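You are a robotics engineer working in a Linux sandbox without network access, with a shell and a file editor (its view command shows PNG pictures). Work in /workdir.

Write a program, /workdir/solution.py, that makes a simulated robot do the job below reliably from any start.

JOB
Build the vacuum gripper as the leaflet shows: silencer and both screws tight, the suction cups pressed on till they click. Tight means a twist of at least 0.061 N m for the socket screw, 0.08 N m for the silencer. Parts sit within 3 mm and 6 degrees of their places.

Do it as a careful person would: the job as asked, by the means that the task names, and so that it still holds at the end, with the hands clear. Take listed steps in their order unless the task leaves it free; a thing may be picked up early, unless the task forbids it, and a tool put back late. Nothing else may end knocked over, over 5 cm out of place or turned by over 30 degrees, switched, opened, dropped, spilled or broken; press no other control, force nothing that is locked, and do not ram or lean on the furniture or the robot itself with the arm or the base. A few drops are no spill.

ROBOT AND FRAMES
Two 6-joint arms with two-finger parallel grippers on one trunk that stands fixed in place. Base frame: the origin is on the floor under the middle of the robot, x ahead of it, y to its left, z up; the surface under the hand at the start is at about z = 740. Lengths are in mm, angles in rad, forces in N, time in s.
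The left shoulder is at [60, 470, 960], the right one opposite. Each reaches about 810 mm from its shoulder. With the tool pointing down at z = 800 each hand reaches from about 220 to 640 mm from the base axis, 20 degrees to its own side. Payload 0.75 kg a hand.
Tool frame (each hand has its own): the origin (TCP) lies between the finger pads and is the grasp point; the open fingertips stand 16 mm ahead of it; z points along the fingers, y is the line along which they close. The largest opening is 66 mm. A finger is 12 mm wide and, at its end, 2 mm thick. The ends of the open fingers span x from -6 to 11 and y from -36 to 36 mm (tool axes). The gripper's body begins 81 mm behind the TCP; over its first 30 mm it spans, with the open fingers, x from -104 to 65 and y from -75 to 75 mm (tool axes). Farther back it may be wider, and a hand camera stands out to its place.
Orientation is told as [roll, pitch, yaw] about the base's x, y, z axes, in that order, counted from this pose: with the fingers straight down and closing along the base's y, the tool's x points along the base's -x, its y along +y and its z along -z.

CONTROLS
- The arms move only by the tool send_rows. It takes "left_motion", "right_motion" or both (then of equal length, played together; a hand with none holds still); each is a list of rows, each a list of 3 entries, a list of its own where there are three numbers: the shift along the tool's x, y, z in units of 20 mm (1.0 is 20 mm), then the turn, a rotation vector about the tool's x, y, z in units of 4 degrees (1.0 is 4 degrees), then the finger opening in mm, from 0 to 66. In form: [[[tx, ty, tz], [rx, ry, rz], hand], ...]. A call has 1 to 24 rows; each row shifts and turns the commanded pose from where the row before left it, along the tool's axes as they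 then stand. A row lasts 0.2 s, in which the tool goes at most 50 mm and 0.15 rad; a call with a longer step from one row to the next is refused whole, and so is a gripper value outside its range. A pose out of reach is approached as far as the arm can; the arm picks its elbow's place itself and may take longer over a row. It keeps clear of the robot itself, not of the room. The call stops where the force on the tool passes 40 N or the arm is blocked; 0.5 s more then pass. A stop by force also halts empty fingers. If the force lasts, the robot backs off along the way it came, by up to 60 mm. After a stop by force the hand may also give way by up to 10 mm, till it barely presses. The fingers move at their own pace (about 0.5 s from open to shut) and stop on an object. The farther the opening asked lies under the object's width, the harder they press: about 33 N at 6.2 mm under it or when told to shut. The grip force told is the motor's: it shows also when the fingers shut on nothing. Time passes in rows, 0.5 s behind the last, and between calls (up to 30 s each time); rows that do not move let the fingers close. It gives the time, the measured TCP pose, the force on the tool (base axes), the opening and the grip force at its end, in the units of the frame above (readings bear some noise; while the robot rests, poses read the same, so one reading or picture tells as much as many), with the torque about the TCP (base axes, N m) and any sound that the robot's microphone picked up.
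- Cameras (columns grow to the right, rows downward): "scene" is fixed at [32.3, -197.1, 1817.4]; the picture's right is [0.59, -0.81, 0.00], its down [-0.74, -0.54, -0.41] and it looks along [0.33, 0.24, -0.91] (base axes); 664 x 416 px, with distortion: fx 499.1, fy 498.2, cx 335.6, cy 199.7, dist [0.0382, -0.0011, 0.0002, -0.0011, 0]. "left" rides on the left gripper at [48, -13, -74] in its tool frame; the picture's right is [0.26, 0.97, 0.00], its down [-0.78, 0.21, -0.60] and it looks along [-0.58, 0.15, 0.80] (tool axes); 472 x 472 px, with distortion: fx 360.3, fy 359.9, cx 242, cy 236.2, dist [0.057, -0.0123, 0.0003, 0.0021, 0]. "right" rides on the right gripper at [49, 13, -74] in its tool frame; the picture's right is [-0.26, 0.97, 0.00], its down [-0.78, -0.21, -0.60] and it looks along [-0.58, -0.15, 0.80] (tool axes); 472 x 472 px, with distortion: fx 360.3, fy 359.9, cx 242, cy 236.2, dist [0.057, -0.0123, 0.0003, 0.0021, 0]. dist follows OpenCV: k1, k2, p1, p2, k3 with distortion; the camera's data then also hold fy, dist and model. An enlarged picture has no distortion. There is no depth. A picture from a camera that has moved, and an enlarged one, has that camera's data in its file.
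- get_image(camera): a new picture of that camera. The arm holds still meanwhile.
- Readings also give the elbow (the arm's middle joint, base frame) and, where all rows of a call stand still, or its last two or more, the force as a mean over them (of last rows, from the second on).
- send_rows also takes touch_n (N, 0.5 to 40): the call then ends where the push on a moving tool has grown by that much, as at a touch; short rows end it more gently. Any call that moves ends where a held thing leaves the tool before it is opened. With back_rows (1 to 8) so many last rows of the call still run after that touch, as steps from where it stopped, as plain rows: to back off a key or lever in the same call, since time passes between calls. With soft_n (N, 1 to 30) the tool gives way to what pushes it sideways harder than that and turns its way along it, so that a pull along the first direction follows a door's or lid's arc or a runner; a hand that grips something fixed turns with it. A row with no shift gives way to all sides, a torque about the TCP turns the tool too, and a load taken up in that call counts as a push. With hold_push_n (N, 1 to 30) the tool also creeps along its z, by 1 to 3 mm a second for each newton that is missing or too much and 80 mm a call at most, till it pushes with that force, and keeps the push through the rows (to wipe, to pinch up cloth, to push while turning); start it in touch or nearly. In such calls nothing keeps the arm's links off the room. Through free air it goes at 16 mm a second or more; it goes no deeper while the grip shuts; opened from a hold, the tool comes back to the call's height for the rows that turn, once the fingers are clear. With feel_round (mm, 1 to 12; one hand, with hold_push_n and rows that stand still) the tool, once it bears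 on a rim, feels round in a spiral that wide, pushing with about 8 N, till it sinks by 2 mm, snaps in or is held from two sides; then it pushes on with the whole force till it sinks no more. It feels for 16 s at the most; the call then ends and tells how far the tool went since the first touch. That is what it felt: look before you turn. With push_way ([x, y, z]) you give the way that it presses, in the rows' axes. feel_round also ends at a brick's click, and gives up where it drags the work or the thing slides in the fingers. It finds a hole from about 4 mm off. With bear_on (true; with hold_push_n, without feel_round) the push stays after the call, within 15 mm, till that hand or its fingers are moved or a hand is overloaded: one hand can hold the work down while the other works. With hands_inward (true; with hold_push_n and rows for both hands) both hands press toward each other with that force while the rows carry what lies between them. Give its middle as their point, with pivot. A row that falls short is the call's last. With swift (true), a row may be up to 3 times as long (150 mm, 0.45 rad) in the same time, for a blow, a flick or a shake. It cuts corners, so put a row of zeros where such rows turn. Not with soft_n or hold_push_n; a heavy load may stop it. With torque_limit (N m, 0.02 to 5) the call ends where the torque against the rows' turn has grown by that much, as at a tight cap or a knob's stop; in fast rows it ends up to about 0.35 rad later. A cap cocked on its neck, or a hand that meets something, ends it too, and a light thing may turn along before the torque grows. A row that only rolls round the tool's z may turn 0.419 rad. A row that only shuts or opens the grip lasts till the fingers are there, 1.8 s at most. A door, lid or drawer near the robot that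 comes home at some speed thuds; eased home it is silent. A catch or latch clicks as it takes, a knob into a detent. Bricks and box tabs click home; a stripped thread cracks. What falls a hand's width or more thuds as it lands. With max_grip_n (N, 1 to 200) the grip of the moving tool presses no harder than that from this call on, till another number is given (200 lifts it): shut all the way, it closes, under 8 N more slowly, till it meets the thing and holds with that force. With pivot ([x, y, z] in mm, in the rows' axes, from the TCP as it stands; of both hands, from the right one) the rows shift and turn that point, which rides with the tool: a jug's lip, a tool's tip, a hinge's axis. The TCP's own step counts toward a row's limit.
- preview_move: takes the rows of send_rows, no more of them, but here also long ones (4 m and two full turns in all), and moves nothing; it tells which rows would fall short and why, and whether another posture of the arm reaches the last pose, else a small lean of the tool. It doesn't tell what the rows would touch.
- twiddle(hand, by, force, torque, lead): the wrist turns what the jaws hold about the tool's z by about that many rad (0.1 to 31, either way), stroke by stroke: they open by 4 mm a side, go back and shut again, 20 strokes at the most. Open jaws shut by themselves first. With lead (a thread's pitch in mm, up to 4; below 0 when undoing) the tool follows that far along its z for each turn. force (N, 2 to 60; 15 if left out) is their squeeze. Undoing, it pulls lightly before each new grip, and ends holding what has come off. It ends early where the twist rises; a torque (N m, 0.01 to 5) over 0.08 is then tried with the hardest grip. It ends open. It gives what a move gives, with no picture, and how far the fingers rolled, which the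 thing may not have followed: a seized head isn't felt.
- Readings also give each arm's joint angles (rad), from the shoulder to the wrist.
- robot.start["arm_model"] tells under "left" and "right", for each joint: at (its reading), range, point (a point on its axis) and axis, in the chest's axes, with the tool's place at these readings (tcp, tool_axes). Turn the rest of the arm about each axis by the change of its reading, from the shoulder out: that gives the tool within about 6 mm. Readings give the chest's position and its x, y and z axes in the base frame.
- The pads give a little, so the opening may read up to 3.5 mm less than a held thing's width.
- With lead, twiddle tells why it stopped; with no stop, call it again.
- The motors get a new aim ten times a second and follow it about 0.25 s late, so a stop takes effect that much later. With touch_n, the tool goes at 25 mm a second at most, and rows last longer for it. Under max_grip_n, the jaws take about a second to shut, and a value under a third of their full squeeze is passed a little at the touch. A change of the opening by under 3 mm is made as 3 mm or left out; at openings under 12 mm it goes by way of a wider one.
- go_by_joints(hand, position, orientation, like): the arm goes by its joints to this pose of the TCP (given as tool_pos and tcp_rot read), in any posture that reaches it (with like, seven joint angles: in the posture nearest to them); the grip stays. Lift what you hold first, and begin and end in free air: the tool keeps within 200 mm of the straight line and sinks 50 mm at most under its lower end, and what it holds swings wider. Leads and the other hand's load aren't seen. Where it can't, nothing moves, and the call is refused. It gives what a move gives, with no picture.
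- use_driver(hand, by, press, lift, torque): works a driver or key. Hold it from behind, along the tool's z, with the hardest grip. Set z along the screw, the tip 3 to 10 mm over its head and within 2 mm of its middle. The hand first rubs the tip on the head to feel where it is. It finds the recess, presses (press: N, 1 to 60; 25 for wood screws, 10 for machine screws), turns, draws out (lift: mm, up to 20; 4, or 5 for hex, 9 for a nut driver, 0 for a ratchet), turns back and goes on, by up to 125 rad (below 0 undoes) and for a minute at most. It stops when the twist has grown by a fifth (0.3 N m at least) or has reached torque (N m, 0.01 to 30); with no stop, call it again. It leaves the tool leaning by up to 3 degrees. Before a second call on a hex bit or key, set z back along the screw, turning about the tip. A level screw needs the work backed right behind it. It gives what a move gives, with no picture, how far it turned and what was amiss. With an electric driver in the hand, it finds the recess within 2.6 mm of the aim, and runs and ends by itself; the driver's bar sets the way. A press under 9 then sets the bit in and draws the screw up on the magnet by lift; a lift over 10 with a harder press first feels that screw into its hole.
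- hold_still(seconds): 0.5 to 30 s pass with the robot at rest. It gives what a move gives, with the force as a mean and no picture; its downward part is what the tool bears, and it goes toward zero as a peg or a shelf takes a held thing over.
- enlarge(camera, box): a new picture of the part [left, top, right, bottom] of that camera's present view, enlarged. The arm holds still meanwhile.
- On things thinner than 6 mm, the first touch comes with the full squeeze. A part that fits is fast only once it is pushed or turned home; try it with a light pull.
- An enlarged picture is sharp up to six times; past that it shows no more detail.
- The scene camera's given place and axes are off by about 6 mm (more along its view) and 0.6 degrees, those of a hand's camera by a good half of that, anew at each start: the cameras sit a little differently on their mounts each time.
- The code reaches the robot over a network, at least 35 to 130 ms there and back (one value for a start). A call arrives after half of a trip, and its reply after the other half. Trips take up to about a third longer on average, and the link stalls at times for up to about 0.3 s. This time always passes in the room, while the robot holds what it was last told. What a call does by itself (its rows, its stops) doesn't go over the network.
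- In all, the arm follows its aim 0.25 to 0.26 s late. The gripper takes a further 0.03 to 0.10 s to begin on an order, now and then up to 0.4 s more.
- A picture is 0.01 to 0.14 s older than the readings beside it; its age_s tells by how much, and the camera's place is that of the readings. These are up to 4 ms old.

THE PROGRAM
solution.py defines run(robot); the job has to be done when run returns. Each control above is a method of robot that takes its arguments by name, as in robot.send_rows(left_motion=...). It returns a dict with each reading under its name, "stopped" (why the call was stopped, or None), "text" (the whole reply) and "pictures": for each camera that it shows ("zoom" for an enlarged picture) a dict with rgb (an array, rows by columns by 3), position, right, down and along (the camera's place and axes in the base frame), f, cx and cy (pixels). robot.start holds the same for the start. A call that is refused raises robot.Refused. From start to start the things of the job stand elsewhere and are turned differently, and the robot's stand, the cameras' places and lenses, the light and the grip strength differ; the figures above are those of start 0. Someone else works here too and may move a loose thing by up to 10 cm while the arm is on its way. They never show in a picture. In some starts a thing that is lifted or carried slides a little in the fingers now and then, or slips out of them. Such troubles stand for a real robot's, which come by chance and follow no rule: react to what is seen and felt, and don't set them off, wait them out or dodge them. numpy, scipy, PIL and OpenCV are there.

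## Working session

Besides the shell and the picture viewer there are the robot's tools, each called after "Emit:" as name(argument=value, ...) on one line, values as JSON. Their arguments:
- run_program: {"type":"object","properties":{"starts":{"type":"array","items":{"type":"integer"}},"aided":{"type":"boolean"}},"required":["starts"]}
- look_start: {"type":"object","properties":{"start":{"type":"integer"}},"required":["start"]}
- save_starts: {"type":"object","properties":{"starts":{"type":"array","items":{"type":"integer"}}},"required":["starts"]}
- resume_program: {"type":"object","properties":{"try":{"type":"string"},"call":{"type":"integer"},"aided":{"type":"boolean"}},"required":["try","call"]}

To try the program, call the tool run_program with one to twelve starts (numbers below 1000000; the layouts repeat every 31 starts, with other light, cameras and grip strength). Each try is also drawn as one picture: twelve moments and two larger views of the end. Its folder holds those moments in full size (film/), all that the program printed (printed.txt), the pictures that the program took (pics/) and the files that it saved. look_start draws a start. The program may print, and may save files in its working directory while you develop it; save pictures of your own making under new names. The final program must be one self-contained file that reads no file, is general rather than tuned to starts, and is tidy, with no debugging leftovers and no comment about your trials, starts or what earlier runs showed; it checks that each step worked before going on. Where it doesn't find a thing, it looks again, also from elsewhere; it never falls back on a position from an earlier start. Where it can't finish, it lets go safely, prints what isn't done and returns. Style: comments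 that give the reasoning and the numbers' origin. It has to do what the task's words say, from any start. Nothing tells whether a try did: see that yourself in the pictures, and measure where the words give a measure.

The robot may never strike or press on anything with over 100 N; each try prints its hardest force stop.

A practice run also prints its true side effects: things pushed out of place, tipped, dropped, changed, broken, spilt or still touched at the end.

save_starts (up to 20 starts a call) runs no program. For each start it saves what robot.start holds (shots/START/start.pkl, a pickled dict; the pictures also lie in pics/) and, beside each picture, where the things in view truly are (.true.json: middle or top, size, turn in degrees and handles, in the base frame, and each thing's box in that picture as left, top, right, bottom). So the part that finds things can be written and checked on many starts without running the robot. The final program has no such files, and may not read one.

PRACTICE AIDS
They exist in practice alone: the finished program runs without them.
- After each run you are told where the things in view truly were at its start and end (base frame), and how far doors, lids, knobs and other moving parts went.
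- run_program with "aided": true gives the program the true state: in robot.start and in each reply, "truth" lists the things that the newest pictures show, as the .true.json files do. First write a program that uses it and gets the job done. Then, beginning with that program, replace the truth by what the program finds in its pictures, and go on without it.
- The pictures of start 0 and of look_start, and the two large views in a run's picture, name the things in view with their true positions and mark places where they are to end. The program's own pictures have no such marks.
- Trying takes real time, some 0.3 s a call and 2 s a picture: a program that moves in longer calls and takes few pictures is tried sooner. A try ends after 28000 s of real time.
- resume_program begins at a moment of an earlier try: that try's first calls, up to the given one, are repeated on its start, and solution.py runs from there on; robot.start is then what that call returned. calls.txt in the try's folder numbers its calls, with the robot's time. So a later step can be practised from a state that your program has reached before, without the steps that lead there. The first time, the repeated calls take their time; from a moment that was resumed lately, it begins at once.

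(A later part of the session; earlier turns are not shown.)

Emit:
run_program(starts=[0,3,5,7,11,15,21,30], aided=true)

```text
start 0: the program ran to its end; ended at 86 s after 143 calls; force stops 0; side effects: none; picture: runs/023_start0/film.png
truly, at the start (base frame, mm): brass stem middle [553.0, 286.0, 766.0], turned -51.0 degrees; brass stem middle [224.0, 187.0, 766.0], turned 107.0 degrees; brass stem middle [360.0, 11.0, 766.0], turned 155.0 degrees; brass stem middle [336.0, 332.0, 766.0], turned -69.0 degrees; keeper middle [440.0, 98.0, 756.0], turned -90.0 degrees; suction cup middle [299.0, 21.0, 754.0], turned -154.0 degrees; suction cup middle [307.0, -134.0, 754.0], turned 48.0 degrees; suction cup middle [328.0, -470.0, 754.0], turned -114.0 degrees; silencer middle [245.0, 46.0, 761.0], turned -133.0 degrees; silencer block middle [270.0, -200.0, 747.0], turned -90.0 degrees; stem board middle [310.0, 170.0, 751.0], turned -90.0 degrees; leaflet middle [638.0, -12.0, 873.0], turned -98.0 degrees; peg board middle [310.0, -360.0, 747.0], turned -90.0 degrees; hex driver middle [479.0, -428.0, 807.0], turned -91.0 degrees; screw block middle [480.0, -389.0, 755.0], turned -91.0 degrees
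truly, at the end (base frame, mm): brass stem middle [553.0, 286.0, 766.0], turned -51.0 degrees; brass stem middle [224.0, 187.0, 766.0], turned 107.0 degrees; brass stem middle [360.0, 11.0, 766.0], turned 155.0 degrees; brass stem middle [336.0, 332.0, 766.0], turned -69.0 degrees; keeper middle [440.0, 98.0, 756.0], turned -90.0 degrees; suction cup middle [299.0, 21.0, 754.0], turned -154.0 degrees; suction cup middle [307.0, -134.0, 754.0], turned 48.0 degrees; suction cup middle [328.0, -470.0, 754.0], turned -114.0 degrees; suction cup middle [231.0, -468.0, 754.0], turned 166.0 degrees; socket screw middle [480.0, -344.0, 763.0], turned -91.0 degrees; socket screw middle [480.0, -377.0, 763.0], turned -91.0 degrees; silencer middle [245.0, 46.0, 761.0], turned -133.0 degrees; hex driver middle [479.0, -428.0, 807.0], turned -91.0 degrees; screw block middle [480.0, -389.0, 755.0], turned -91.0 degrees; peg board middle [310.0, -360.0, 747.0], turned -90.0 degrees; silencer block middle [270.0, -200.0, 747.0], turned -90.0 degrees

start 3: the program ran to its end; ended at 82 s after 67 calls; force stops 0; side effects: none; picture: runs/023_start3/film.png
truly, at the start (base frame, mm): brass stem middle [395.0, -65.0, 766.0], turned 21.0 degrees; brass stem middle [424.0, -237.0, 766.0], turned -104.0 degrees; brass stem middle [317.0, 174.0, 766.0], turned -109.0 degrees; keeper middle [428.0, 135.0, 756.0], turned -73.0 degrees; suction cup middle [362.0, -493.0, 754.0], turned -1.0 degrees; suction cup middle [460.0, -104.0, 754.0], turned 35.0 degrees; suction cup middle [300.0, -281.0, 754.0], turned -128.0 degrees; suction cup middle [406.0, -294.0, 754.0], turned -128.0 degrees; silencer middle [225.0, -501.0, 761.0], turned 168.0 degrees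; hex driver middle [453.0, -482.0, 807.0], turned -86.0 degrees; screw block middle [451.0, -443.0, 755.0], turned -86.0 degrees; stem board middle [260.0, 120.0, 751.0], turned -90.0 degrees; leaflet middle [621.0, -134.0, 873.0], turned -93.0 degrees; peg board middle [260.0, -410.0, 747.0], turned -90.0 degrees; silencer block middle [220.0, -250.0, 747.0], turned -90.0 degrees
truly, at the end (base frame, mm): brass stem middle [395.0, -65.0, 766.0], turned 21.0 degrees; brass stem middle [424.0, -237.0, 766.0], turned -104.0 degrees; brass stem middle [317.0, 174.0, 766.0], turned -109.0 degrees; keeper middle [428.0, 135.0, 756.0], turned -73.0 degrees; suction cup middle [362.0, -493.0, 754.0], turned -1.0 degrees; suction cup middle [460.0, -104.0, 754.0], turned 35.0 degrees; suction cup middle [300.0, -281.0, 754.0], turned -128.0 degrees; suction cup middle [406.0, -294.0, 754.0], turned -128.0 degrees; socket screw middle [448.0, -398.0, 763.0], turned -86.0 degrees; socket screw middle [450.0, -431.0, 763.0], turned -86.0 degrees; silencer middle [225.0, -501.0, 761.0], turned 168.0 degrees; hex driver middle [453.0, -482.0, 807.0], turned -86.0 degrees; screw block middle [451.0, -443.0, 755.0], turned -86.0 degrees; peg board middle [260.0, -410.0, 747.0], turned -90.0 degrees; silencer block middle [220.0, -250.0, 747.0], turned -90.0 degrees; keeper rest middle [428.0, 135.0, 746.0], turned -73.0 degrees

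start 5: the program ran to its end; ended at 82 s after 68 calls; force stops 0; side effects: none; picture: runs/023_start5/film.png
truly, at the start (base frame, mm): brass stem middle [277.0, 254.0, 766.0], turned 144.0 degrees; brass stem middle [636.0, 436.0, 766.0], turned -34.0 degrees; brass stem middle [331.0, 163.0, 766.0], turned -125.0 degrees; brass stem middle [325.0, 253.0, 748.0], turned -8.0 degrees; keeper middle [473.0, 384.0, 756.0], turned -75.0 degrees; suction cup middle [325.0, -14.0, 754.0], turned -172.0 degrees; suction cup middle [493.0, 247.0, 754.0], turned -30.0 degrees; suction cup middle [377.0, 223.0, 754.0], turned 15.0 degrees; suction cup middle [532.0, 21.0, 754.0], turned 175.0 degrees; socket screw middle [477.0, -84.0, 763.0], turned -91.0 degrees; socket screw middle [476.0, -117.0, 763.0], turned -91.0 degrees; silencer middle [550.0, -87.0, 761.0], turned 115.0 degrees; silencer block middle [320.0, 50.0, 747.0], turned -90.0 degrees; hex driver middle [474.0, -168.0, 807.0], turned -91.0 degrees; peg board middle [360.0, -110.0, 747.0], turned -90.0 degrees; stem board middle [324.0, 409.0, 751.0], turned -97.0 degrees
truly, at the end (base frame, mm): brass stem middle [277.0, 254.0, 766.0], turned 144.0 degrees; brass stem middle [636.0, 436.0, 766.0], turned -34.0 degrees; brass stem middle [331.0, 163.0, 766.0], turned -125.0 degrees; brass stem middle [325.0, 253.0, 748.0], turned -8.0 degrees; keeper middle [473.0, 384.0, 756.0], turned -75.0 degrees; suction cup middle [325.0, -14.0, 754.0], turned -172.0 degrees; suction cup middle [493.0, 247.0, 754.0], turned -30.0 degrees; suction cup middle [377.0, 223.0, 754.0], turned 15.0 degrees; suction cup middle [532.0, 21.0, 754.0], turned 175.0 degrees; socket screw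 middle [477.0, -84.0, 763.0], turned -91.0 degrees; socket screw middle [476.0, -117.0, 763.0], turned -91.0 degrees; silencer middle [550.0, -87.0, 761.0], turned 115.0 degrees; stem board middle [324.0, 409.0, 751.0], turned -97.0 degrees; keeper rest middle [473.0, 384.0, 746.0], turned -75.0 degrees; hex driver middle [474.0, -168.0, 807.0], turned -91.0 degrees; screw block middle [476.0, -129.0, 755.0], turned -91.0 degrees

start 7: the program ran to its end; ended at 83 s after 68 calls; force stops 0; side effects: none; picture: runs/023_start7/film.png
truly, at the start (base frame, mm): brass stem middle [406.0, 204.0, 766.0], turned 146.0 degrees; brass stem middle [308.0, 151.0, 766.0], turned -34.0 degrees; brass stem middle [383.0, 252.0, 766.0], turned -97.0 degrees; brass stem middle [417.0, -51.0, 766.0], turned 141.0 degrees; keeper middle [410.0, 347.0, 756.0], turned -93.0 degrees; suction cup middle [302.0, -312.0, 754.0], turned 27.0 degrees; suction cup middle [542.0, -212.0, 754.0], turned 44.0 degrees; suction cup middle [239.0, -240.0, 754.0], turned 14.0 degrees; suction cup middle [297.0, -212.0, 762.0], turned 15.0 degrees; socket screw middle [445.0, -131.0, 763.0], turned -104.0 degrees; socket screw middle [437.0, -163.0, 763.0], turned -104.0 degrees; silencer middle [498.0, 21.0, 761.0], turned 57.0 degrees; hex driver middle [424.0, -212.0, 807.0], turned -104.0 degrees; peg board middle [297.0, -159.0, 747.0], turned -91.0 degrees; screw block middle [434.0, -175.0, 755.0], turned -104.0 degrees; silencer block middle [270.0, 0.0, 747.0], turned -90.0 degrees
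truly, at the end (base frame, mm): brass stem middle [406.0, 204.0, 766.0], turned 146.0 degrees; brass stem middle [308.0, 151.0, 766.0], turned -34.0 degrees; brass stem middle [383.0, 252.0, 766.0], turned -97.0 degrees; brass stem middle [417.0, -51.0, 766.0], turned 141.0 degrees; keeper middle [410.0, 347.0, 756.0], turned -93.0 degrees; suction cup middle [302.0, -312.0, 754.0], turned 27.0 degrees; suction cup middle [542.0, -212.0, 754.0], turned 44.0 degrees; suction cup middle [239.0, -240.0, 754.0], turned 14.0 degrees; suction cup middle [297.0, -212.0, 762.0], turned 15.0 degrees; silencer middle [498.0, 21.0, 761.0], turned 57.0 degrees; stem board middle [310.0, 370.0, 751.0], turned -90.0 degrees; hex driver middle [424.0, -212.0, 807.0], turned -104.0 degrees; keeper rest middle [410.0, 347.0, 746.0], turned -93.0 degrees; screw block middle [434.0, -175.0, 755.0], turned -104.0 degrees; peg board middle [297.0, -159.0, 747.0], turned -91.0 degrees

start 11: the program ran to its end; ended at 89 s after 144 calls; force stops 0; side effects: none; picture: runs/023_start11/film.png
truly, at the start (base frame, mm): brass stem middle [503.0, 165.0, 766.0], turned -134.0 degrees; brass stem middle [258.0, 222.0, 766.0], turned 97.0 degrees; brass stem middle [435.0, 291.0, 766.0], turned 99.0 degrees; keeper middle [418.0, 136.0, 756.0], turned -85.0 degrees; suction cup middle [265.0, -101.0, 754.0], turned 78.0 degrees; suction cup middle [310.0, -492.0, 754.0], turned -105.0 degrees; suction cup middle [336.0, -276.0, 754.0], turned -152.0 degrees; suction cup middle [408.0, -432.0, 755.0], turned 82.0 degrees; socket screw middle [470.0, -368.0, 763.0], turned -71.0 degrees; socket screw middle [480.0, -399.0, 763.0], turned -71.0 degrees; silencer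 middle [352.0, -1.0, 761.0], turned -172.0 degrees; keeper rest middle [418.0, 136.0, 746.0], turned -85.0 degrees; stem board middle [310.0, 170.0, 751.0], turned -90.0 degrees; hex driver middle [496.0, -447.0, 807.0], turned -71.0 degrees; leaflet middle [656.0, 29.0, 873.0], turned -83.0 degrees; silencer block middle [270.0, -200.0, 747.0], turned -90.0 degrees
truly, at the end (base frame, mm): brass stem middle [503.0, 165.0, 766.0], turned -134.0 degrees; brass stem middle [258.0, 222.0, 766.0], turned 97.0 degrees; brass stem middle [278.0, 346.0, 766.0], turned -66.0 degrees; brass stem middle [435.0, 291.0, 766.0], turned 99.0 degrees; keeper middle [418.0, 136.0, 756.0], turned -85.0 degrees; suction cup middle [265.0, -101.0, 754.0], turned 78.0 degrees; suction cup middle [310.0, -492.0, 754.0], turned -105.0 degrees; suction cup middle [336.0, -276.0, 754.0], turned -152.0 degrees; suction cup middle [408.0, -432.0, 755.0], turned 82.0 degrees; socket screw middle [470.0, -368.0, 763.0], turned -71.0 degrees; socket screw middle [480.0, -399.0, 763.0], turned -71.0 degrees; silencer middle [352.0, -1.0, 761.0], turned -172.0 degrees; hex driver middle [496.0, -447.0, 807.0], turned -71.0 degrees; peg board middle [330.0, -389.0, 747.0], turned -94.0 degrees; screw block middle [484.0, -410.0, 755.0], turned -71.0 degrees; silencer block middle [270.0, -200.0, 747.0], turned -90.0 degrees

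start 15: the program ran to its end; ended at 86 s after 67 calls; force stops 0; side effects: none; picture: runs/023_start15/film.png
truly, at the start (base frame, mm): brass stem middle [486.0, 134.0, 766.0], turned -102.0 degrees; brass stem middle [446.0, 97.0, 766.0], turned 57.0 degrees; brass stem middle [672.0, 177.0, 766.0], turned -101.0 degrees; brass stem middle [362.0, 319.0, 766.0], turned -44.0 degrees; keeper middle [577.0, 287.0, 756.0], turned -108.0 degrees; suction cup middle [395.0, -352.0, 754.0], turned 25.0 degrees; suction cup middle [453.0, 41.0, 754.0], turned 88.0 degrees; suction cup middle [478.0, -216.0, 762.0], turned -114.0 degrees; suction cup middle [683.0, -148.0, 754.0], turned 54.0 degrees; socket screw middle [575.0, -195.0, 763.0], turned -89.0 degrees; socket screw middle [576.0, -228.0, 763.0], turned -89.0 degrees; stem board middle [460.0, 320.0, 751.0], turned -90.0 degrees; silencer block middle [420.0, -50.0, 747.0], turned -90.0 degrees; peg board middle [461.0, -177.0, 747.0], turned -82.0 degrees; hex driver middle [577.0, -279.0, 807.0], turned -89.0 degrees
truly, at the end (base frame, mm): brass stem middle [486.0, 134.0, 766.0], turned -102.0 degrees; brass stem middle [446.0, 97.0, 766.0], turned 57.0 degrees; brass stem middle [672.0, 177.0, 766.0], turned -101.0 degrees; brass stem middle [362.0, 319.0, 766.0], turned -44.0 degrees; keeper middle [577.0, 287.0, 756.0], turned -108.0 degrees; suction cup middle [395.0, -352.0, 754.0], turned 25.0 degrees; suction cup middle [453.0, 41.0, 754.0], turned 88.0 degrees; suction cup middle [478.0, -216.0, 762.0], turned -114.0 degrees; hex driver middle [577.0, -279.0, 807.0], turned -89.0 degrees; stem board middle [460.0, 320.0, 751.0], turned -90.0 degrees; peg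 board middle [461.0, -177.0, 747.0], turned -82.0 degrees; screw block middle [576.0, -240.0, 755.0], turned -89.0 degrees; keeper rest middle [577.0, 287.0, 746.0], turned -108.0 degrees

start 21: the program ran to its end; ended at 83 s after 68 calls; force stops 0; side effects: none; picture: runs/023_start21/film.png
truly, at the start (base frame, mm): brass stem middle [309.0, 49.0, 766.0], turned -115.0 degrees; brass stem middle [418.0, 189.0, 748.0], turned 44.0 degrees; brass stem middle [557.0, 28.0, 766.0], turned -158.0 degrees; brass stem middle [271.0, 288.0, 766.0], turned 96.0 degrees; keeper middle [458.0, 206.0, 756.0], turned -84.0 degrees; suction cup middle [316.0, -39.0, 754.0], turned -42.0 degrees; suction cup middle [644.0, -236.0, 754.0], turned -93.0 degrees; suction cup middle [513.0, -213.0, 762.0], turned 78.0 degrees; suction cup middle [372.0, -358.0, 754.0], turned 163.0 degrees; socket screw middle [490.0, -314.0, 763.0], turned -90.0 degrees; silencer middle [391.0, 67.0, 761.0], turned -67.0 degrees; stem board middle [338.0, 241.0, 751.0], turned -95.0 degrees; silencer block middle [320.0, -150.0, 747.0], turned -90.0 degrees; peg board middle [454.0, -192.0, 747.0], turned -75.0 degrees; leaflet middle [724.0, 53.0, 873.0], turned -100.0 degrees; hex driver middle [488.0, -398.0, 807.0], turned -90.0 degrees
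truly, at the end (base frame, mm): brass stem middle [309.0, 49.0, 766.0], turned -115.0 degrees; brass stem middle [418.0, 189.0, 748.0], turned 44.0 degrees; brass stem middle [557.0, 28.0, 766.0], turned -158.0 degrees; brass stem middle [271.0, 288.0, 766.0], turned 96.0 degrees; keeper middle [458.0, 206.0, 756.0], turned -84.0 degrees; suction cup middle [316.0, -39.0, 754.0], turned -42.0 degrees; suction cup middle [644.0, -236.0, 754.0], turned -93.0 degrees; suction cup middle [513.0, -213.0, 762.0], turned 78.0 degrees; suction cup middle [372.0, -358.0, 754.0], turned 163.0 degrees; socket screw middle [489.0, -347.0, 763.0], turned -90.0 degrees; silencer middle [391.0, 67.0, 761.0], turned -67.0 degrees; hex driver middle [488.0, -398.0, 807.0], turned -90.0 degrees; screw block middle [489.0, -359.0, 755.0], turned -90.0 degrees; stem board middle [338.0, 241.0, 751.0], turned -95.0 degrees; keeper rest middle [458.0, 206.0, 746.0], turned -84.0 degrees; peg board middle [454.0, -192.0, 747.0], turned -75.0 degrees

start 30: the program ran to its end; ended at 83 s after 67 calls; force stops 0; side effects: none; picture: runs/023_start30/film.png
truly, at the start (base frame, mm): brass stem middle [476.0, 106.0, 766.0], turned 2.0 degrees; brass stem middle [619.0, 532.0, 766.0], turned -102.0 degrees; brass stem middle [597.0, 486.0, 766.0], turned 89.0 degrees; brass stem middle [515.0, 232.0, 766.0], turned -177.0 degrees; keeper middle [594.0, 370.0, 756.0], turned -99.0 degrees; suction cup middle [432.0, -35.0, 754.0], turned -57.0 degrees; suction cup middle [420.0, 247.0, 754.0], turned -16.0 degrees; suction cup middle [640.0, 66.0, 754.0], turned -156.0 degrees; suction cup middle [426.0, -159.0, 762.0], turned -54.0 degrees; socket screw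 middle [595.0, -97.0, 763.0], turned -93.0 degrees; socket screw middle [593.0, -130.0, 763.0], turned -93.0 degrees; silencer middle [612.0, 7.0, 761.0], turned 105.0 degrees; silencer block middle [420.0, 50.0, 747.0], turned -90.0 degrees; peg board middle [427.0, -140.0, 747.0], turned -90.0 degrees; hex driver middle [589.0, -180.0, 807.0], turned -93.0 degrees; screw block middle [592.0, -142.0, 755.0], turned -93.0 degrees
truly, at the end (base frame, mm): brass stem middle [476.0, 106.0, 766.0], turned 2.0 degrees; brass stem middle [619.0, 532.0, 766.0], turned -102.0 degrees; brass stem middle [597.0, 486.0, 766.0], turned 89.0 degrees; brass stem middle [515.0, 232.0, 766.0], turned -177.0 degrees; keeper middle [594.0, 370.0, 756.0], turned -99.0 degrees; suction cup middle [432.0, -35.0, 754.0], turned -57.0 degrees; suction cup middle [420.0, 247.0, 754.0], turned -16.0 degrees; suction cup middle [640.0, 66.0, 754.0], turned -156.0 degrees; suction cup middle [426.0, -159.0, 762.0], turned -54.0 degrees; stem board middle [460.0, 420.0, 751.0], turned -90.0 degrees; keeper rest middle [594.0, 370.0, 746.0], turned -99.0 degrees; peg board middle [427.0, -140.0, 747.0], turned -90.0 degrees
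```

```bash
cd /workdir; ls; ls src dev; wc -l src/*.py dev/*.py; cat src/10_base.py
```

```text
dev
pics
runs
shots
solution.py
src
start0
tmp
dev:
anfric.py
anstiff.py
build.py
fitbody.py
fitfinger.py
fitfinger2.py
fitkin.py
fitprof.py
gshape.py
hooks.py
kin.py
layouts.py
lg.sh
lib0.py
m.py
mont.py
off.py
plot.py
sv.py
tab.py
vis.py
x_cal.py
x_fric.py
x_prof.py
xlib.py

src:
10_base.py
20_arm.py
30_vision.py
35_body.py
40_parts.py
50_survey.py
  168 src/10_base.py
  191 src/20_arm.py
  202 src/30_vision.py
  112 src/35_body.py
   78 src/40_parts.py
   96 src/50_survey.py
   14 dev/anfric.py
   18 dev/anstiff.py
   11 dev/build.py
   35 dev/fitbody.py
   48 dev/fitfinger.py
   34 dev/fitfinger2.py
   35 dev/fitkin.py
   32 dev/fitprof.py
   14 dev/gshape.py
   66 dev/hooks.py
   33 dev/kin.py
   19 dev/layouts.py
   34 dev/lib0.py
   12 dev/m.py
    9 dev/mont.py
   24 dev/off.py
   20 dev/plot.py
   16 dev/sv.py
    9 dev/tab.py
   46 dev/vis.py
   10 dev/x_cal.py
   22 dev/x_fric.py
   24 dev/x_prof.py
   66 dev/xlib.py
 1498 total
"""Builds the vacuum gripper of the leaflet: silencer, four stems, keeper, two screws, four cups.

Poses are 4 x 4 matrices in the base frame; lengths are in mm and angles in rad.
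"""
import itertools

import cv2
import numpy as np
from scipy import ndimage
from scipy.optimize import least_squares, minimize
from scipy.spatial.transform import Rotation

# ---------------------------------------------------------------------------------------------
# Geometry
# ---------------------------------------------------------------------------------------------

UP = np.array([0.0, 0.0, 1.0])
TOOL_DOWN = np.diag([-1.0, 1.0, -1.0])  # the tool's axes at roll = pitch = yaw = 0


class Trouble(Exception):
    """A step did not work; whoever catches it looks again, tries anew or gives up."""


def frame(turn=None, place=(0, 0, 0)):
    pose = np.eye(4)
    if turn is not None:
        pose[:3, :3] = turn
    pose[:3, 3] = place
    return pose


def inverse(pose):
    return frame(pose[:3, :3].T, -pose[:3, :3].T @ pose[:3, 3])


def apply(pose, points):
    return np.asarray(points, float) @ pose[:3, :3].T + pose[:3, 3]


def shifted(pose, by):
    return frame(pose[:3, :3], pose[:3, 3] + by)


def raised(pose, height):
    return shifted(pose, UP * height)


def turn_by(vector):
    return cv2.Rodrigues(np.asarray(vector, float))[0]


def turn_vector(turn):
    return Rotation.from_matrix(turn).as_rotvec()


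def nudged(pose, step):
    """The pose after a small shift (step[:3]) and turn (step[3:]) in its own axes."""
    return pose @ frame(turn_by(step[3:]), step[:3])


def about_y(angle):
    c, s = np.cos(angle), np.sin(angle)
    return np.array([[c, 0, s], [0, 1.0, 0], [-s, 0, c]])


def about_z(angle):
    c, s = np.cos(angle), np.sin(angle)
    return np.array([[c, -s, 0], [s, c, 0], [0, 0, 1.0]])


def length(vector):
    return float(np.linalg.norm(vector))


def unit(vectors):
    vectors = np.asarray(vectors, float)
    return vectors / np.maximum(np.linalg.norm(vectors, axis=-1, keepdims=True), 1e-9)


def angle_between(a, b):
    return float(np.arccos(np.clip(unit(a) @ unit(b), -1, 1)))


def bearing(vector):
    return float(np.arctan2(vector[1], vector[0]))


def wrapped(angle):
    return (angle + np.pi) % (2 * np.pi) - np.pi


def turn_onto(a, b):
    """The shortest turn that takes direction a to direction b."""
    return turn_by(unit(np.cross(a, b)) * angle_between(a, b))


def between(a, b, share):
    """The pose that share of the way along the straight line from pose a to pose b."""
    turn = a[:3, :3] @ turn_by(share * turn_vector(a[:3, :3].T @ b[:3, :3]))
    return frame(turn, a[:3, 3] + share * (b[:3, 3] - a[:3, 3]))


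def tool_turn(heading, tilt):
    """Tool axes with a level closing line and the fingers leaning by tilt toward heading."""
    return about_z(heading) @ about_y(-tilt) @ TOOL_DOWN


# ---------------------------------------------------------------------------------------------
# Arm kinematics. The lengths and ranges are those of robot.start["arm_model"]; its third joint
# has no range and is left out.
# ---------------------------------------------------------------------------------------------

SIDE = {"left": 1.0, "right": -1.0}
UPPER_ARM, ELBOW_CRANK, FOREARM, HAND = 305.85, 0.196, 300.0, 199.7
JOINT_LOW = np.array([-3.0, -1.75, 0.1, -3.0, -1.8, -2.9])
JOINT_HIGH = np.array([3.0, 1.2, 3.05, 3.0, 2.15, 2.9])


def shoulder(hand):
    return np.array([60.0, 470.0 * SIDE[hand], 960.0])


def chain(hand, q):
    """The tool's pose, and a point on and the direction of each joint's axis."""
    mirror = -SIDE[hand]
    waist = about_z(mirror * q[0])
    start = shoulder(hand)
    elbow = start + waist @ about_y(q[1] + ELBOW_CRANK)[:, 2] * UPPER_ARM
    forearm = waist @ about_y(q[1] + q[2]) @ about_z(mirror * q[3])
    wrist = elbow + forearm[:, 2] * FOREARM
    tool = forearm @ about_y(q[4]) @ about_z(mirror * q[5])
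    points = np.array([start, start, elbow, wrist, wrist, wrist])
    axes = np.array([mirror * UP, waist[:, 1], waist[:, 1], mirror * forearm[:, 2],
                     forearm[:, 1], mirror * tool[:, 2]])
    return frame(tool, wrist + tool[:, 2] * HAND), points, axes


def forward(hand, q):
    return chain(hand, q)[0]


def levers(hand, q):
    """How far the TCP goes for each rad of each joint (3 x 6)."""
    pose, points, axes = chain(hand, q)
    return np.cross(axes, pose[:3, 3] - points).T


def stretch(hand, pose):
    """The distance from the shoulder to the wrist."""
    return length(pose[:3, 3] - pose[:3, 2] * HAND - shoulder(hand))


def backward(hand, pose):
    """The elbow-up joint angles for a tool pose; one out of reach gives the stretched arm."""
    mirror = -SIDE[hand]
    wrist = pose[:3, 3] - pose[:3, 2] * HAND - shoulder(hand)
    span = min(length(wrist), UPPER_ARM + FOREARM - 0.5)
    slope = np.arctan2(length(wrist[:2]), wrist[2])
    upper = slope - np.arccos((UPPER_ARM**2 + span**2 - FOREARM**2) / (2 * UPPER_ARM * span))
    fore = slope + np.arccos((FOREARM**2 + span**2 - UPPER_ARM**2) / (2 * FOREARM * span))
    rest = (about_z(bearing(wrist)) @ about_y(fore)).T @ pose[:3, :3]
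    return np.array([mirror * bearing(wrist), upper - ELBOW_CRANK, fore - upper + ELBOW_CRANK,
                     mirror * np.arctan2(rest[1, 2], rest[0, 2]),
                     np.arccos(np.clip(rest[2, 2], -1, 1)),
                     mirror * np.arctan2(rest[2, 1], -rest[2, 0])])
```

```bash
cd /workdir; cat src/20_arm.py src/30_vision.py
```

```text
# ---------------------------------------------------------------------------------------------
# One arm: where it truly is, and how to move it in spite of its friction
# ---------------------------------------------------------------------------------------------

OPEN = 66.0
ROW_MM, ROW_RAD, ROWS_PER_CALL = 48.0, 0.145, 24  # just inside the limits of send_rows
STIFFNESS = np.array([43, 265, 227, 78, 80, 10.4]) * 1000  # of the joints, in N mm / rad


class Stopped(Trouble):
    """A move was ended early: by a force, a blocked arm, or a part leaving the fingers."""


class Arm:
    def __init__(self, robot, hand):
        self.robot, self.hand = robot, hand
        self.reply = robot.start
        self.offsets = np.zeros(6)  # true joint angles minus their readings
        self.aim = forward(hand, self.reading + self.lead(self.reading, np.zeros(6)))
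        self.way = np.zeros(6)      # the direction in which each joint was last driven
        self.grip = OPEN
        self.white_balance = np.ones(3, np.float32)
        read = frame(Rotation.from_euler("xyz", self.read("tcp_rot")).as_matrix() @ TOOL_DOWN,
                     self.read("tool_pos"))
        self.given_mount = inverse(read) @ given_pose(robot.start["pictures"][hand])
        self.mount = self.given_mount  # the camera's true pose in the tool's axes

    def read(self, name):
        return np.array(self.reply[f"{self.hand}_{name}"], float)

    @property
    def reading(self):
        """The joint readings. They come in steps of 1.5 mrad; the TCP's reading refines them."""
        q = np.delete(self.read("joint angles"), 2)
        miss = self.read("tool_pos") - forward(self.hand, q)[:3, 3]
        return q + np.linalg.pinv(levers(self.hand, q)) @ miss

    @property
    def joints(self):
        return self.reading + self.offsets

    @property
    def pose(self):
        return forward(self.hand, self.joints)

    @property
    def opening(self):
        return float(self.read("grip_width"))

    def lead(self, q, way):
        """How far each joint's command must lie ahead of the joint to drive it that way.

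        A joint stays put until its spring beats its friction, and gravity bends the spring.
        At the shoulder both grow with the arm's overhang.
        """
        overhang = UPPER_ARM * np.sin(q[1] + ELBOW_CRANK)
        slack = np.array([3.0, 13.5 + 0.032 * overhang, 7.0, 2.0, 3.0, 3.0])
        sag = np.array([0.0, -0.07 * overhang, 3.0, 0.0, -15.0, 0.0])
        return (sag + slack * way) / 1000

    def call(self, control, **arguments):
        try:
            self.reply = getattr(self.robot, control)(**arguments)
        except self.robot.Refused as refusal:
            raise Trouble(f"{control} was refused: {refusal}") from refusal
        return self.reply

    def row(self, start, end):
        step = inverse(start) @ end
        return [(step[:3, 3] / 20).tolist(), (np.degrees(turn_vector(step[:3, :3])) / 4).tolist(),
                float(self.grip)]

    def send(self, aims, **options):
        """Command the given poses, a row for each, or more where the step is too long."""
        rows = []
        for aim in aims:
            step = inverse(self.aim) @ aim
            parts = int(max(length(step[:3, 3]) / ROW_MM,
                            length(turn_vector(step[:3, :3])) / ROW_RAD)) + 1
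            poses = [between(self.aim, aim, i / parts) for i in range(parts + 1)]
            rows += [self.row(a, b) for a, b in zip(poses, poses[1:])]
            self.aim = aim
        for first in range(0, len(rows), ROWS_PER_CALL):
            motion = {f"{self.hand}_motion": rows[first:first + ROWS_PER_CALL]}
            if self.call("send_rows", **motion, **options)["stopped"]:
                self.anchor()
                raise Stopped(self.reply["stopped"])
        trace_send(self)  #DEV
        return self.reply

    def anchor(self, moved=True):
        """Work out the command anew from the readings of the joints that have just moved.

        Rows are steps from a commanded pose that the robot does not tell, so it is inferred.
        """
        q = self.reading
        command = np.where(moved, q + self.lead(q, self.way), backward(self.hand, self.aim))
        self.aim = forward(self.hand, command)

    def follow(self, path, rest=0, free=True, **options):
        """Drive the joints through true angles, a row for each, with the friction made good.

        free says that the tool ends in the open, where any lag is due to friction alone.
        """
        start = last = self.reading
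        aims = []
        for index, q in enumerate(np.array(path) - self.offsets):
            way = np.where(abs(q - last) > 3e-4, np.sign(q - last), self.way)
            if index == 0 and (way[1:3] != self.way[1:3]).any():
                # Take up the big joints' slack first, or the small ones would set off alone.
                aims.append(forward(self.hand, last + self.lead(last, way)))
            aims.append(forward(self.hand, q + self.lead(q, way)))
            self.way, last = way, q
        self.send(aims + aims[-1:] * rest, **options)
        if free:
            self.anchor(abs(self.reading - start) > 2e-3)

    def line(self, target, pace=25.0, rest=1, start=None, **options):
        """Go straight to a true pose, by at most pace mm a row."""
        start = self.pose if start is None else start
        step = inverse(start) @ target
        rows = max(length(step[:3, 3]) / pace, length(turn_vector(step[:3, :3])) / 0.12)
        path = [backward(self.hand, between(start, target, share)) for share in eased(rows)]
        self.follow(path, rest, **options)

    def swing(self, stops, rest=1):
        """Go by the joints through some true poses. Such a path never leaves the arm's reach."""
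        path, q = [], self.joints
        for target in stops:
            goal = backward(self.hand, target)
            poses = [forward(self.hand, q + (goal - q) * i / 8) for i in range(9)]
            steps = [inverse(a) @ b for a, b in zip(poses, poses[1:])]
            rows = 8 * max(max(length(s[:3, 3]) / 44, length(turn_vector(s[:3, :3])) / 0.135)
                           for s in steps)
            path += [q + (goal - q) * share for share in eased(rows)]
            q = goal
        self.follow(path, rest)

    def settle(self, target, within=0.6, tries=4):
        """Close what is left of the distance to a true pose, by the readings."""
        for _ in range(tries):
            if length(target[:3, 3] - self.pose[:3, 3]) < within:
                return
            self.line(frame(self.pose[:3, :3], target[:3, 3]))

    def press(self, pose, force, rows=3, rest=1, **options):
        """Hold a true pose against something, and bear down on it with a force (up, if below 0).

        Each joint is commanded as far past its place as its share of the force bends it. A command
        that merely lay deeper would also push sideways, most of all with a leaning hand.
        """
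        q = backward(self.hand, pose)
        self.way = np.sign(np.round(backward(self.hand, raised(pose, -np.sign(force))) - q, 4))
        bend = -force * levers(self.hand, q)[2] / STIFFNESS
        start, q = backward(self.hand, self.aim), q - self.offsets
        end = q + self.lead(q, self.way) + bend
        aims = [forward(self.hand, start + (end - start) * (i + 1) / rows) for i in range(rows)]
        return self.send(aims + aims[-1:] * rest, **options)

    def set_grip(self, opening, force=None):
        self.grip = opening
        self.send([self.aim], **({} if force is None else {"max_grip_n": force}))

    def look(self, point=None, radius=None):
        """A picture, enlarged to a ball around a point if one is given."""
        lens = self.robot.start["pictures"][self.hand]
        height, width = lens["rgb"].shape[:2]
        box = np.array([0, 0, width, height])
        if point is not None:
            x, y, depth = apply(inverse(self.pose @ self.mount), point)
            half = np.clip(lens["f"] * radius / depth, width / 12, min(width, height) / 2)
            middle = np.array([lens["cx"], lens["cy"]]) + lens["f"] * np.array([x, y]) / depth
            middle = np.clip(middle, half, np.array([width, height]) - half)
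            box = np.r_[middle - half, middle + half]
        reply = self.robot.enlarge(camera=self.hand, box=[int(round(v)) for v in box])
        return View(reply["pictures"]["zoom"], self)


def eased(rows):
    """Shares of a way that takes that many full rows, with a gentle start and end."""
    if rows < 0.25:
        return [1.0]
    steps = np.array([0.5] * (rows > 0.85) + [1.0] * int(np.ceil(max(rows - 1.35, 0))) + [0.6, 0.25])
    return np.cumsum(steps) / steps.sum()


def given_pose(picture):
    axes = np.array([picture["right"], picture["down"], picture["along"]]).T
    return frame(Rotation.from_matrix(axes).as_matrix(), picture["position"])


# ---------------------------------------------------------------------------------------------
# Pictures, and fitting known shapes to their edges
# ---------------------------------------------------------------------------------------------

TIP = 16.0          # the fingertips stand this far ahead of the TCP
TIP_X = (-1.7, 8.3)  # a fingertip's edge; its middle lies beside the tool's axis
FLARE = 0.376       # a finger widens by this much to each side for each mm from its tip
SPLAY = 0.105       # and its inner face falls back by this much


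def finger_corners(opening, side):
    """The corners of a hull around one finger, in the tool's axes."""
    corners = []
    for z, spread, inner, outer in ((TIP, 0, 0, 1), (-42, 22, 5, 24), (-53, 27, 5, 25),
                                    (-60, 25, 5, 25), (-74, 17, 6, 25)):
        corners += [(x, side * (opening / 2 + y), z)
                    for x in (TIP_X[0] - spread, TIP_X[1] + spread) for y in (inner, outer)]
    return np.array(corners)


class View:
    """An undistorted picture from a hand, with the readings that place its camera."""

    def __init__(self, picture, arm):
        self.arm, self.reading, self.opening = arm, arm.reading, arm.opening
        self.raw = picture["rgb"]
        self.f, self.centre = picture["f"], np.array([picture["cx"], picture["cy"]])
        self.size = np.array(self.raw.shape[1::-1])
        fingers = [self.pixels(apply(inverse(arm.mount), finger_corners(self.opening, side)))
                   for side in (1, -1)]
        self.fingers = self.filled(fingers)
        trace_view(self)  #DEV

    @property
    def tool(self):
        return forward(self.arm.hand, self.reading + self.arm.offsets)

    @property
    def camera(self):
        return self.tool @ self.arm.mount

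    def colours(self, blur=0.8):
        """The red, green and blue planes without the camera's colour cast."""
        rgb = cv2.GaussianBlur(self.raw.astype(np.float32), (0, 0), blur)
        return np.moveaxis(rgb * self.arm.white_balance, 2, 0)

    def pixels(self, in_camera):
        return self.centre + self.f * in_camera[..., :2] / np.maximum(in_camera[..., 2:], 1.0)

    def project(self, points):
        return self.pixels(apply(inverse(self.camera), points))

    def on_level(self, pixels, z):
        """Where the rays through these pixels meet the height z."""
        camera = self.camera
        slopes = (np.asarray(pixels, float) - self.centre) / self.f
        rays = np.concatenate([slopes, np.ones_like(slopes[..., :1])], -1) @ camera[:3, :3].T
        return camera[:3, 3] + rays * (z - camera[2, 3]) / np.minimum(rays[..., 2:], -1e-3)

    def filled(self, hulls):
        """A mask of the convex hulls of some sets of pixels."""
        mask = np.zeros(self.raw.shape[:2], np.uint8)
        for pixels in hulls:
            hull = cv2.convexHull(np.round(np.clip(pixels, -4000, 4000) * 8).astype(np.int32))
            cv2.fillConvexPoly(mask, hull, 1, shift=3)
        return mask > 0

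    def at(self, plane, pixels):
        column, row = np.moveaxis(np.clip(np.round(pixels), 0, self.size - 1).astype(int), -1, 0)
        return plane[row, column]

    def shows(self, pixels, hidden=None):
        inside = ((pixels > 2) & (pixels < self.size - 3)).all(-1)
        return inside & ~self.at(self.fingers if hidden is None else hidden, pixels)


def grown(mask, by):
    size = 2 * int(round(by)) + 1
    disc = cv2.getStructuringElement(cv2.MORPH_ELLIPSE, (size, size))
    return cv2.dilate(mask.astype(np.uint8), disc) > 0


# An outline is an array of samples along a thing's edges. Each holds a point, the edge's direction
# there, and the direction in which the thing's colour ends.

def straight_edge(a, b, outward, count):
    a, b = np.array(a, float), np.array(b, float)
    return np.array([[a + (b - a) * (i + 0.5) / count, unit(b - a), outward] for i in range(count)])


def round_edge(middle, radius, count, hole=False):
    angles = np.arange(count) * 2 * np.pi / count
    out = np.c_[np.cos(angles), np.sin(angles), np.zeros(count)]
    return np.stack([np.array(middle) + radius * out, np.cross(UP, out), -out if hole else out], 1)


def outline_in(view, outline, to_camera):
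    """An outline's pixels, and its outward normals in the picture."""
    points = outline[:, 0]
    pixels, along, outward = (view.pixels(apply(to_camera, points + 0.1 * step))
                              for step in (0, outline[:, 1], outline[:, 2]))
    normals = unit((along - pixels)[:, ::-1] * [1, -1])
    return pixels, normals * np.sign((normals * (outward - pixels)).sum(1, keepdims=True))


def steepest_fall(plane, pixels, normals, reach):
    """For each pixel, where within reach along its normal the plane falls most, and how steeply."""
    steps = np.arange(-reach - 1, reach + 1.01, 0.5)
    spots = pixels[:, None] + steps[:, None] * normals[:, None]
    values = ndimage.map_coordinates(plane, [spots[..., 1], spots[..., 0]], order=1, mode="nearest")
    fall = values[:, :-2] - values[:, 2:]
    best = np.clip(fall.argmax(1), 1, fall.shape[1] - 2)
    before, peak, after = (fall[np.arange(len(fall)), best + i] for i in (-1, 0, 1))
    # A parabola through the three samples at the peak places the edge between samples.
    offset = steps[best + 1] + 0.25 * (before - after) / np.minimum(before - 2 * peak + after, -1e-6)
    is_peak = (peak >= before) & (peak >= after)
    return pixels + np.where(is_peak, offset, 0)[:, None] * normals, peak * is_peak


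class Fit:
    """The parameters that best lay a thing's outlines on the edges in one or more pictures.

    sights(x) lists for each picture (view, plane, hidden, the thing's pose in the camera's axes);
    the plane is brighter on the thing than beside it. outline(pose) gives the edges seen at that
    pose. spread says how far from 0 each parameter is likely to be. The edges are sought within
    each of the reaches (mm at the thing) in turn.
    """

    def __init__(self, sights, outline, spread, reaches, start=None, faintest=3.0):
        spread = np.array(spread, float)
        self.x = np.zeros(len(spread)) if start is None else np.array(start, float)
        for reach in reaches:
            found, expected = [], 0
            for view, plane, hidden, pose in sights(self.x):
                edges = outline(pose)
                pixels, normals = outline_in(view, edges, pose)
                in_pixels = max(reach * view.f / length(apply(pose, edges[:, 0].mean(0))), 1.5)
                spots, fall = steepest_fall(plane, pixels, normals, round(2 * in_pixels) / 2)
                shown = view.shows(pixels, hidden)
                good = shown & view.shows(spots, hidden) & (fall > faintest)
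                found.append((edges[good, 0], spots[good], normals[good] / (in_pixels / 3)))
                expected += shown.sum()
            weights = 1.0
            for _ in range(4):
                misses = self.misses(sights, found, self.x)
                weights = 1 / (1 + misses**2)  # edges of other things soon count for nothing
                slopes = np.array([self.misses(sights, found, self.x + step) - misses
                                   for step in np.diag(spread) * 1e-4]).T * 1e4
                normal = slopes.T * weights @ slopes + np.eye(len(spread))
                self.x -= spread * np.linalg.solve(normal, slopes.T * weights @ misses + self.x / spread)
        self.count = int((weights > 0.4).sum())
        self.share = self.count / max(expected, 1)
        self.covariance = np.linalg.inv(normal) * np.outer(spread, spread)
        trace_fit(self, sights, outline)  #DEV

    @staticmethod
    def misses(sights, found, x):
        return np.concatenate([((view.pixels(apply(pose, points)) - spots) * normals).sum(1)
                               for (view, _, _, pose), (points, spots, normals)
                               in zip(sights(x), found)])


def best_shift(view, plane, hidden, outline, to_camera, reach, cap):
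    """The pose shifted across the line of sight to where the outline meets the most contrast."""
    pixels, normals = outline_in(view, outline, to_camera)
    mm_per_pixel = apply(to_camera, outline[:, 0].mean(0))[2] / view.f
    steps = np.linspace(-reach, reach, 33) / mm_per_pixel
    shifts = np.stack(np.meshgrid(steps, steps), -1).reshape(-1, 1, 2)
    gap = max(steps[1] - steps[0], 1.5) * normals
    inner, outer = pixels + shifts - gap, pixels + shifts + gap
    contrast = np.clip(view.at(plane, inner) - view.at(plane, outer), -cap, cap)
    score = (contrast * (view.shows(inner, hidden) & view.shows(outer, hidden))).sum(1)
    return shifted(to_camera, np.r_[shifts[score.argmax(), 0] * mm_per_pixel, 0])


def fingertips_in_camera(views):
    """Where the point between the fingertips lies in the camera's axes.

    The views must be whole pictures with open fingers. In the brightest of them, pixel by pixel,
    only the fingers are still dark.
    """
    view = views[0]
    plane = -np.clip(np.max([v.colours().mean(0) for v in views], 0), 45, 130)
    edges = []
    for side in (1, -1):
        y = view.opening / 2 - 0.1

        def flank(x, y, x_slope, y_slope, outward):
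            ends = [(x + x_slope * d, side * (y + y_slope * d), TIP - d) for d in (2, 24)]
            return straight_edge(*ends, outward, 14)

        edges += [straight_edge((TIP_X[0] + 1, side * y, TIP), (TIP_X[1] - 1, side * y, TIP), UP, 8),
                  flank(TIP_X[0], y, -FLARE, SPLAY, (-1, 0, 0)),
                  flank(TIP_X[1], y + 0.9, 0.21, 0.3, (1, 0, 1))]
    edges = np.concatenate(edges)
    nothing = np.zeros_like(view.fingers)
    start = best_shift(view, plane, nothing, edges, inverse(view.arm.given_mount), 10, 25)
    fit = Fit(lambda x: [(view, plane, nothing, shifted(start, x))], lambda _: edges,
              [4, 4, 4], (3, 2, 1, 0.5))
    return apply(shifted(start, fit.x), (0, 0, TIP)) if fit.share > 0.6 else None
```

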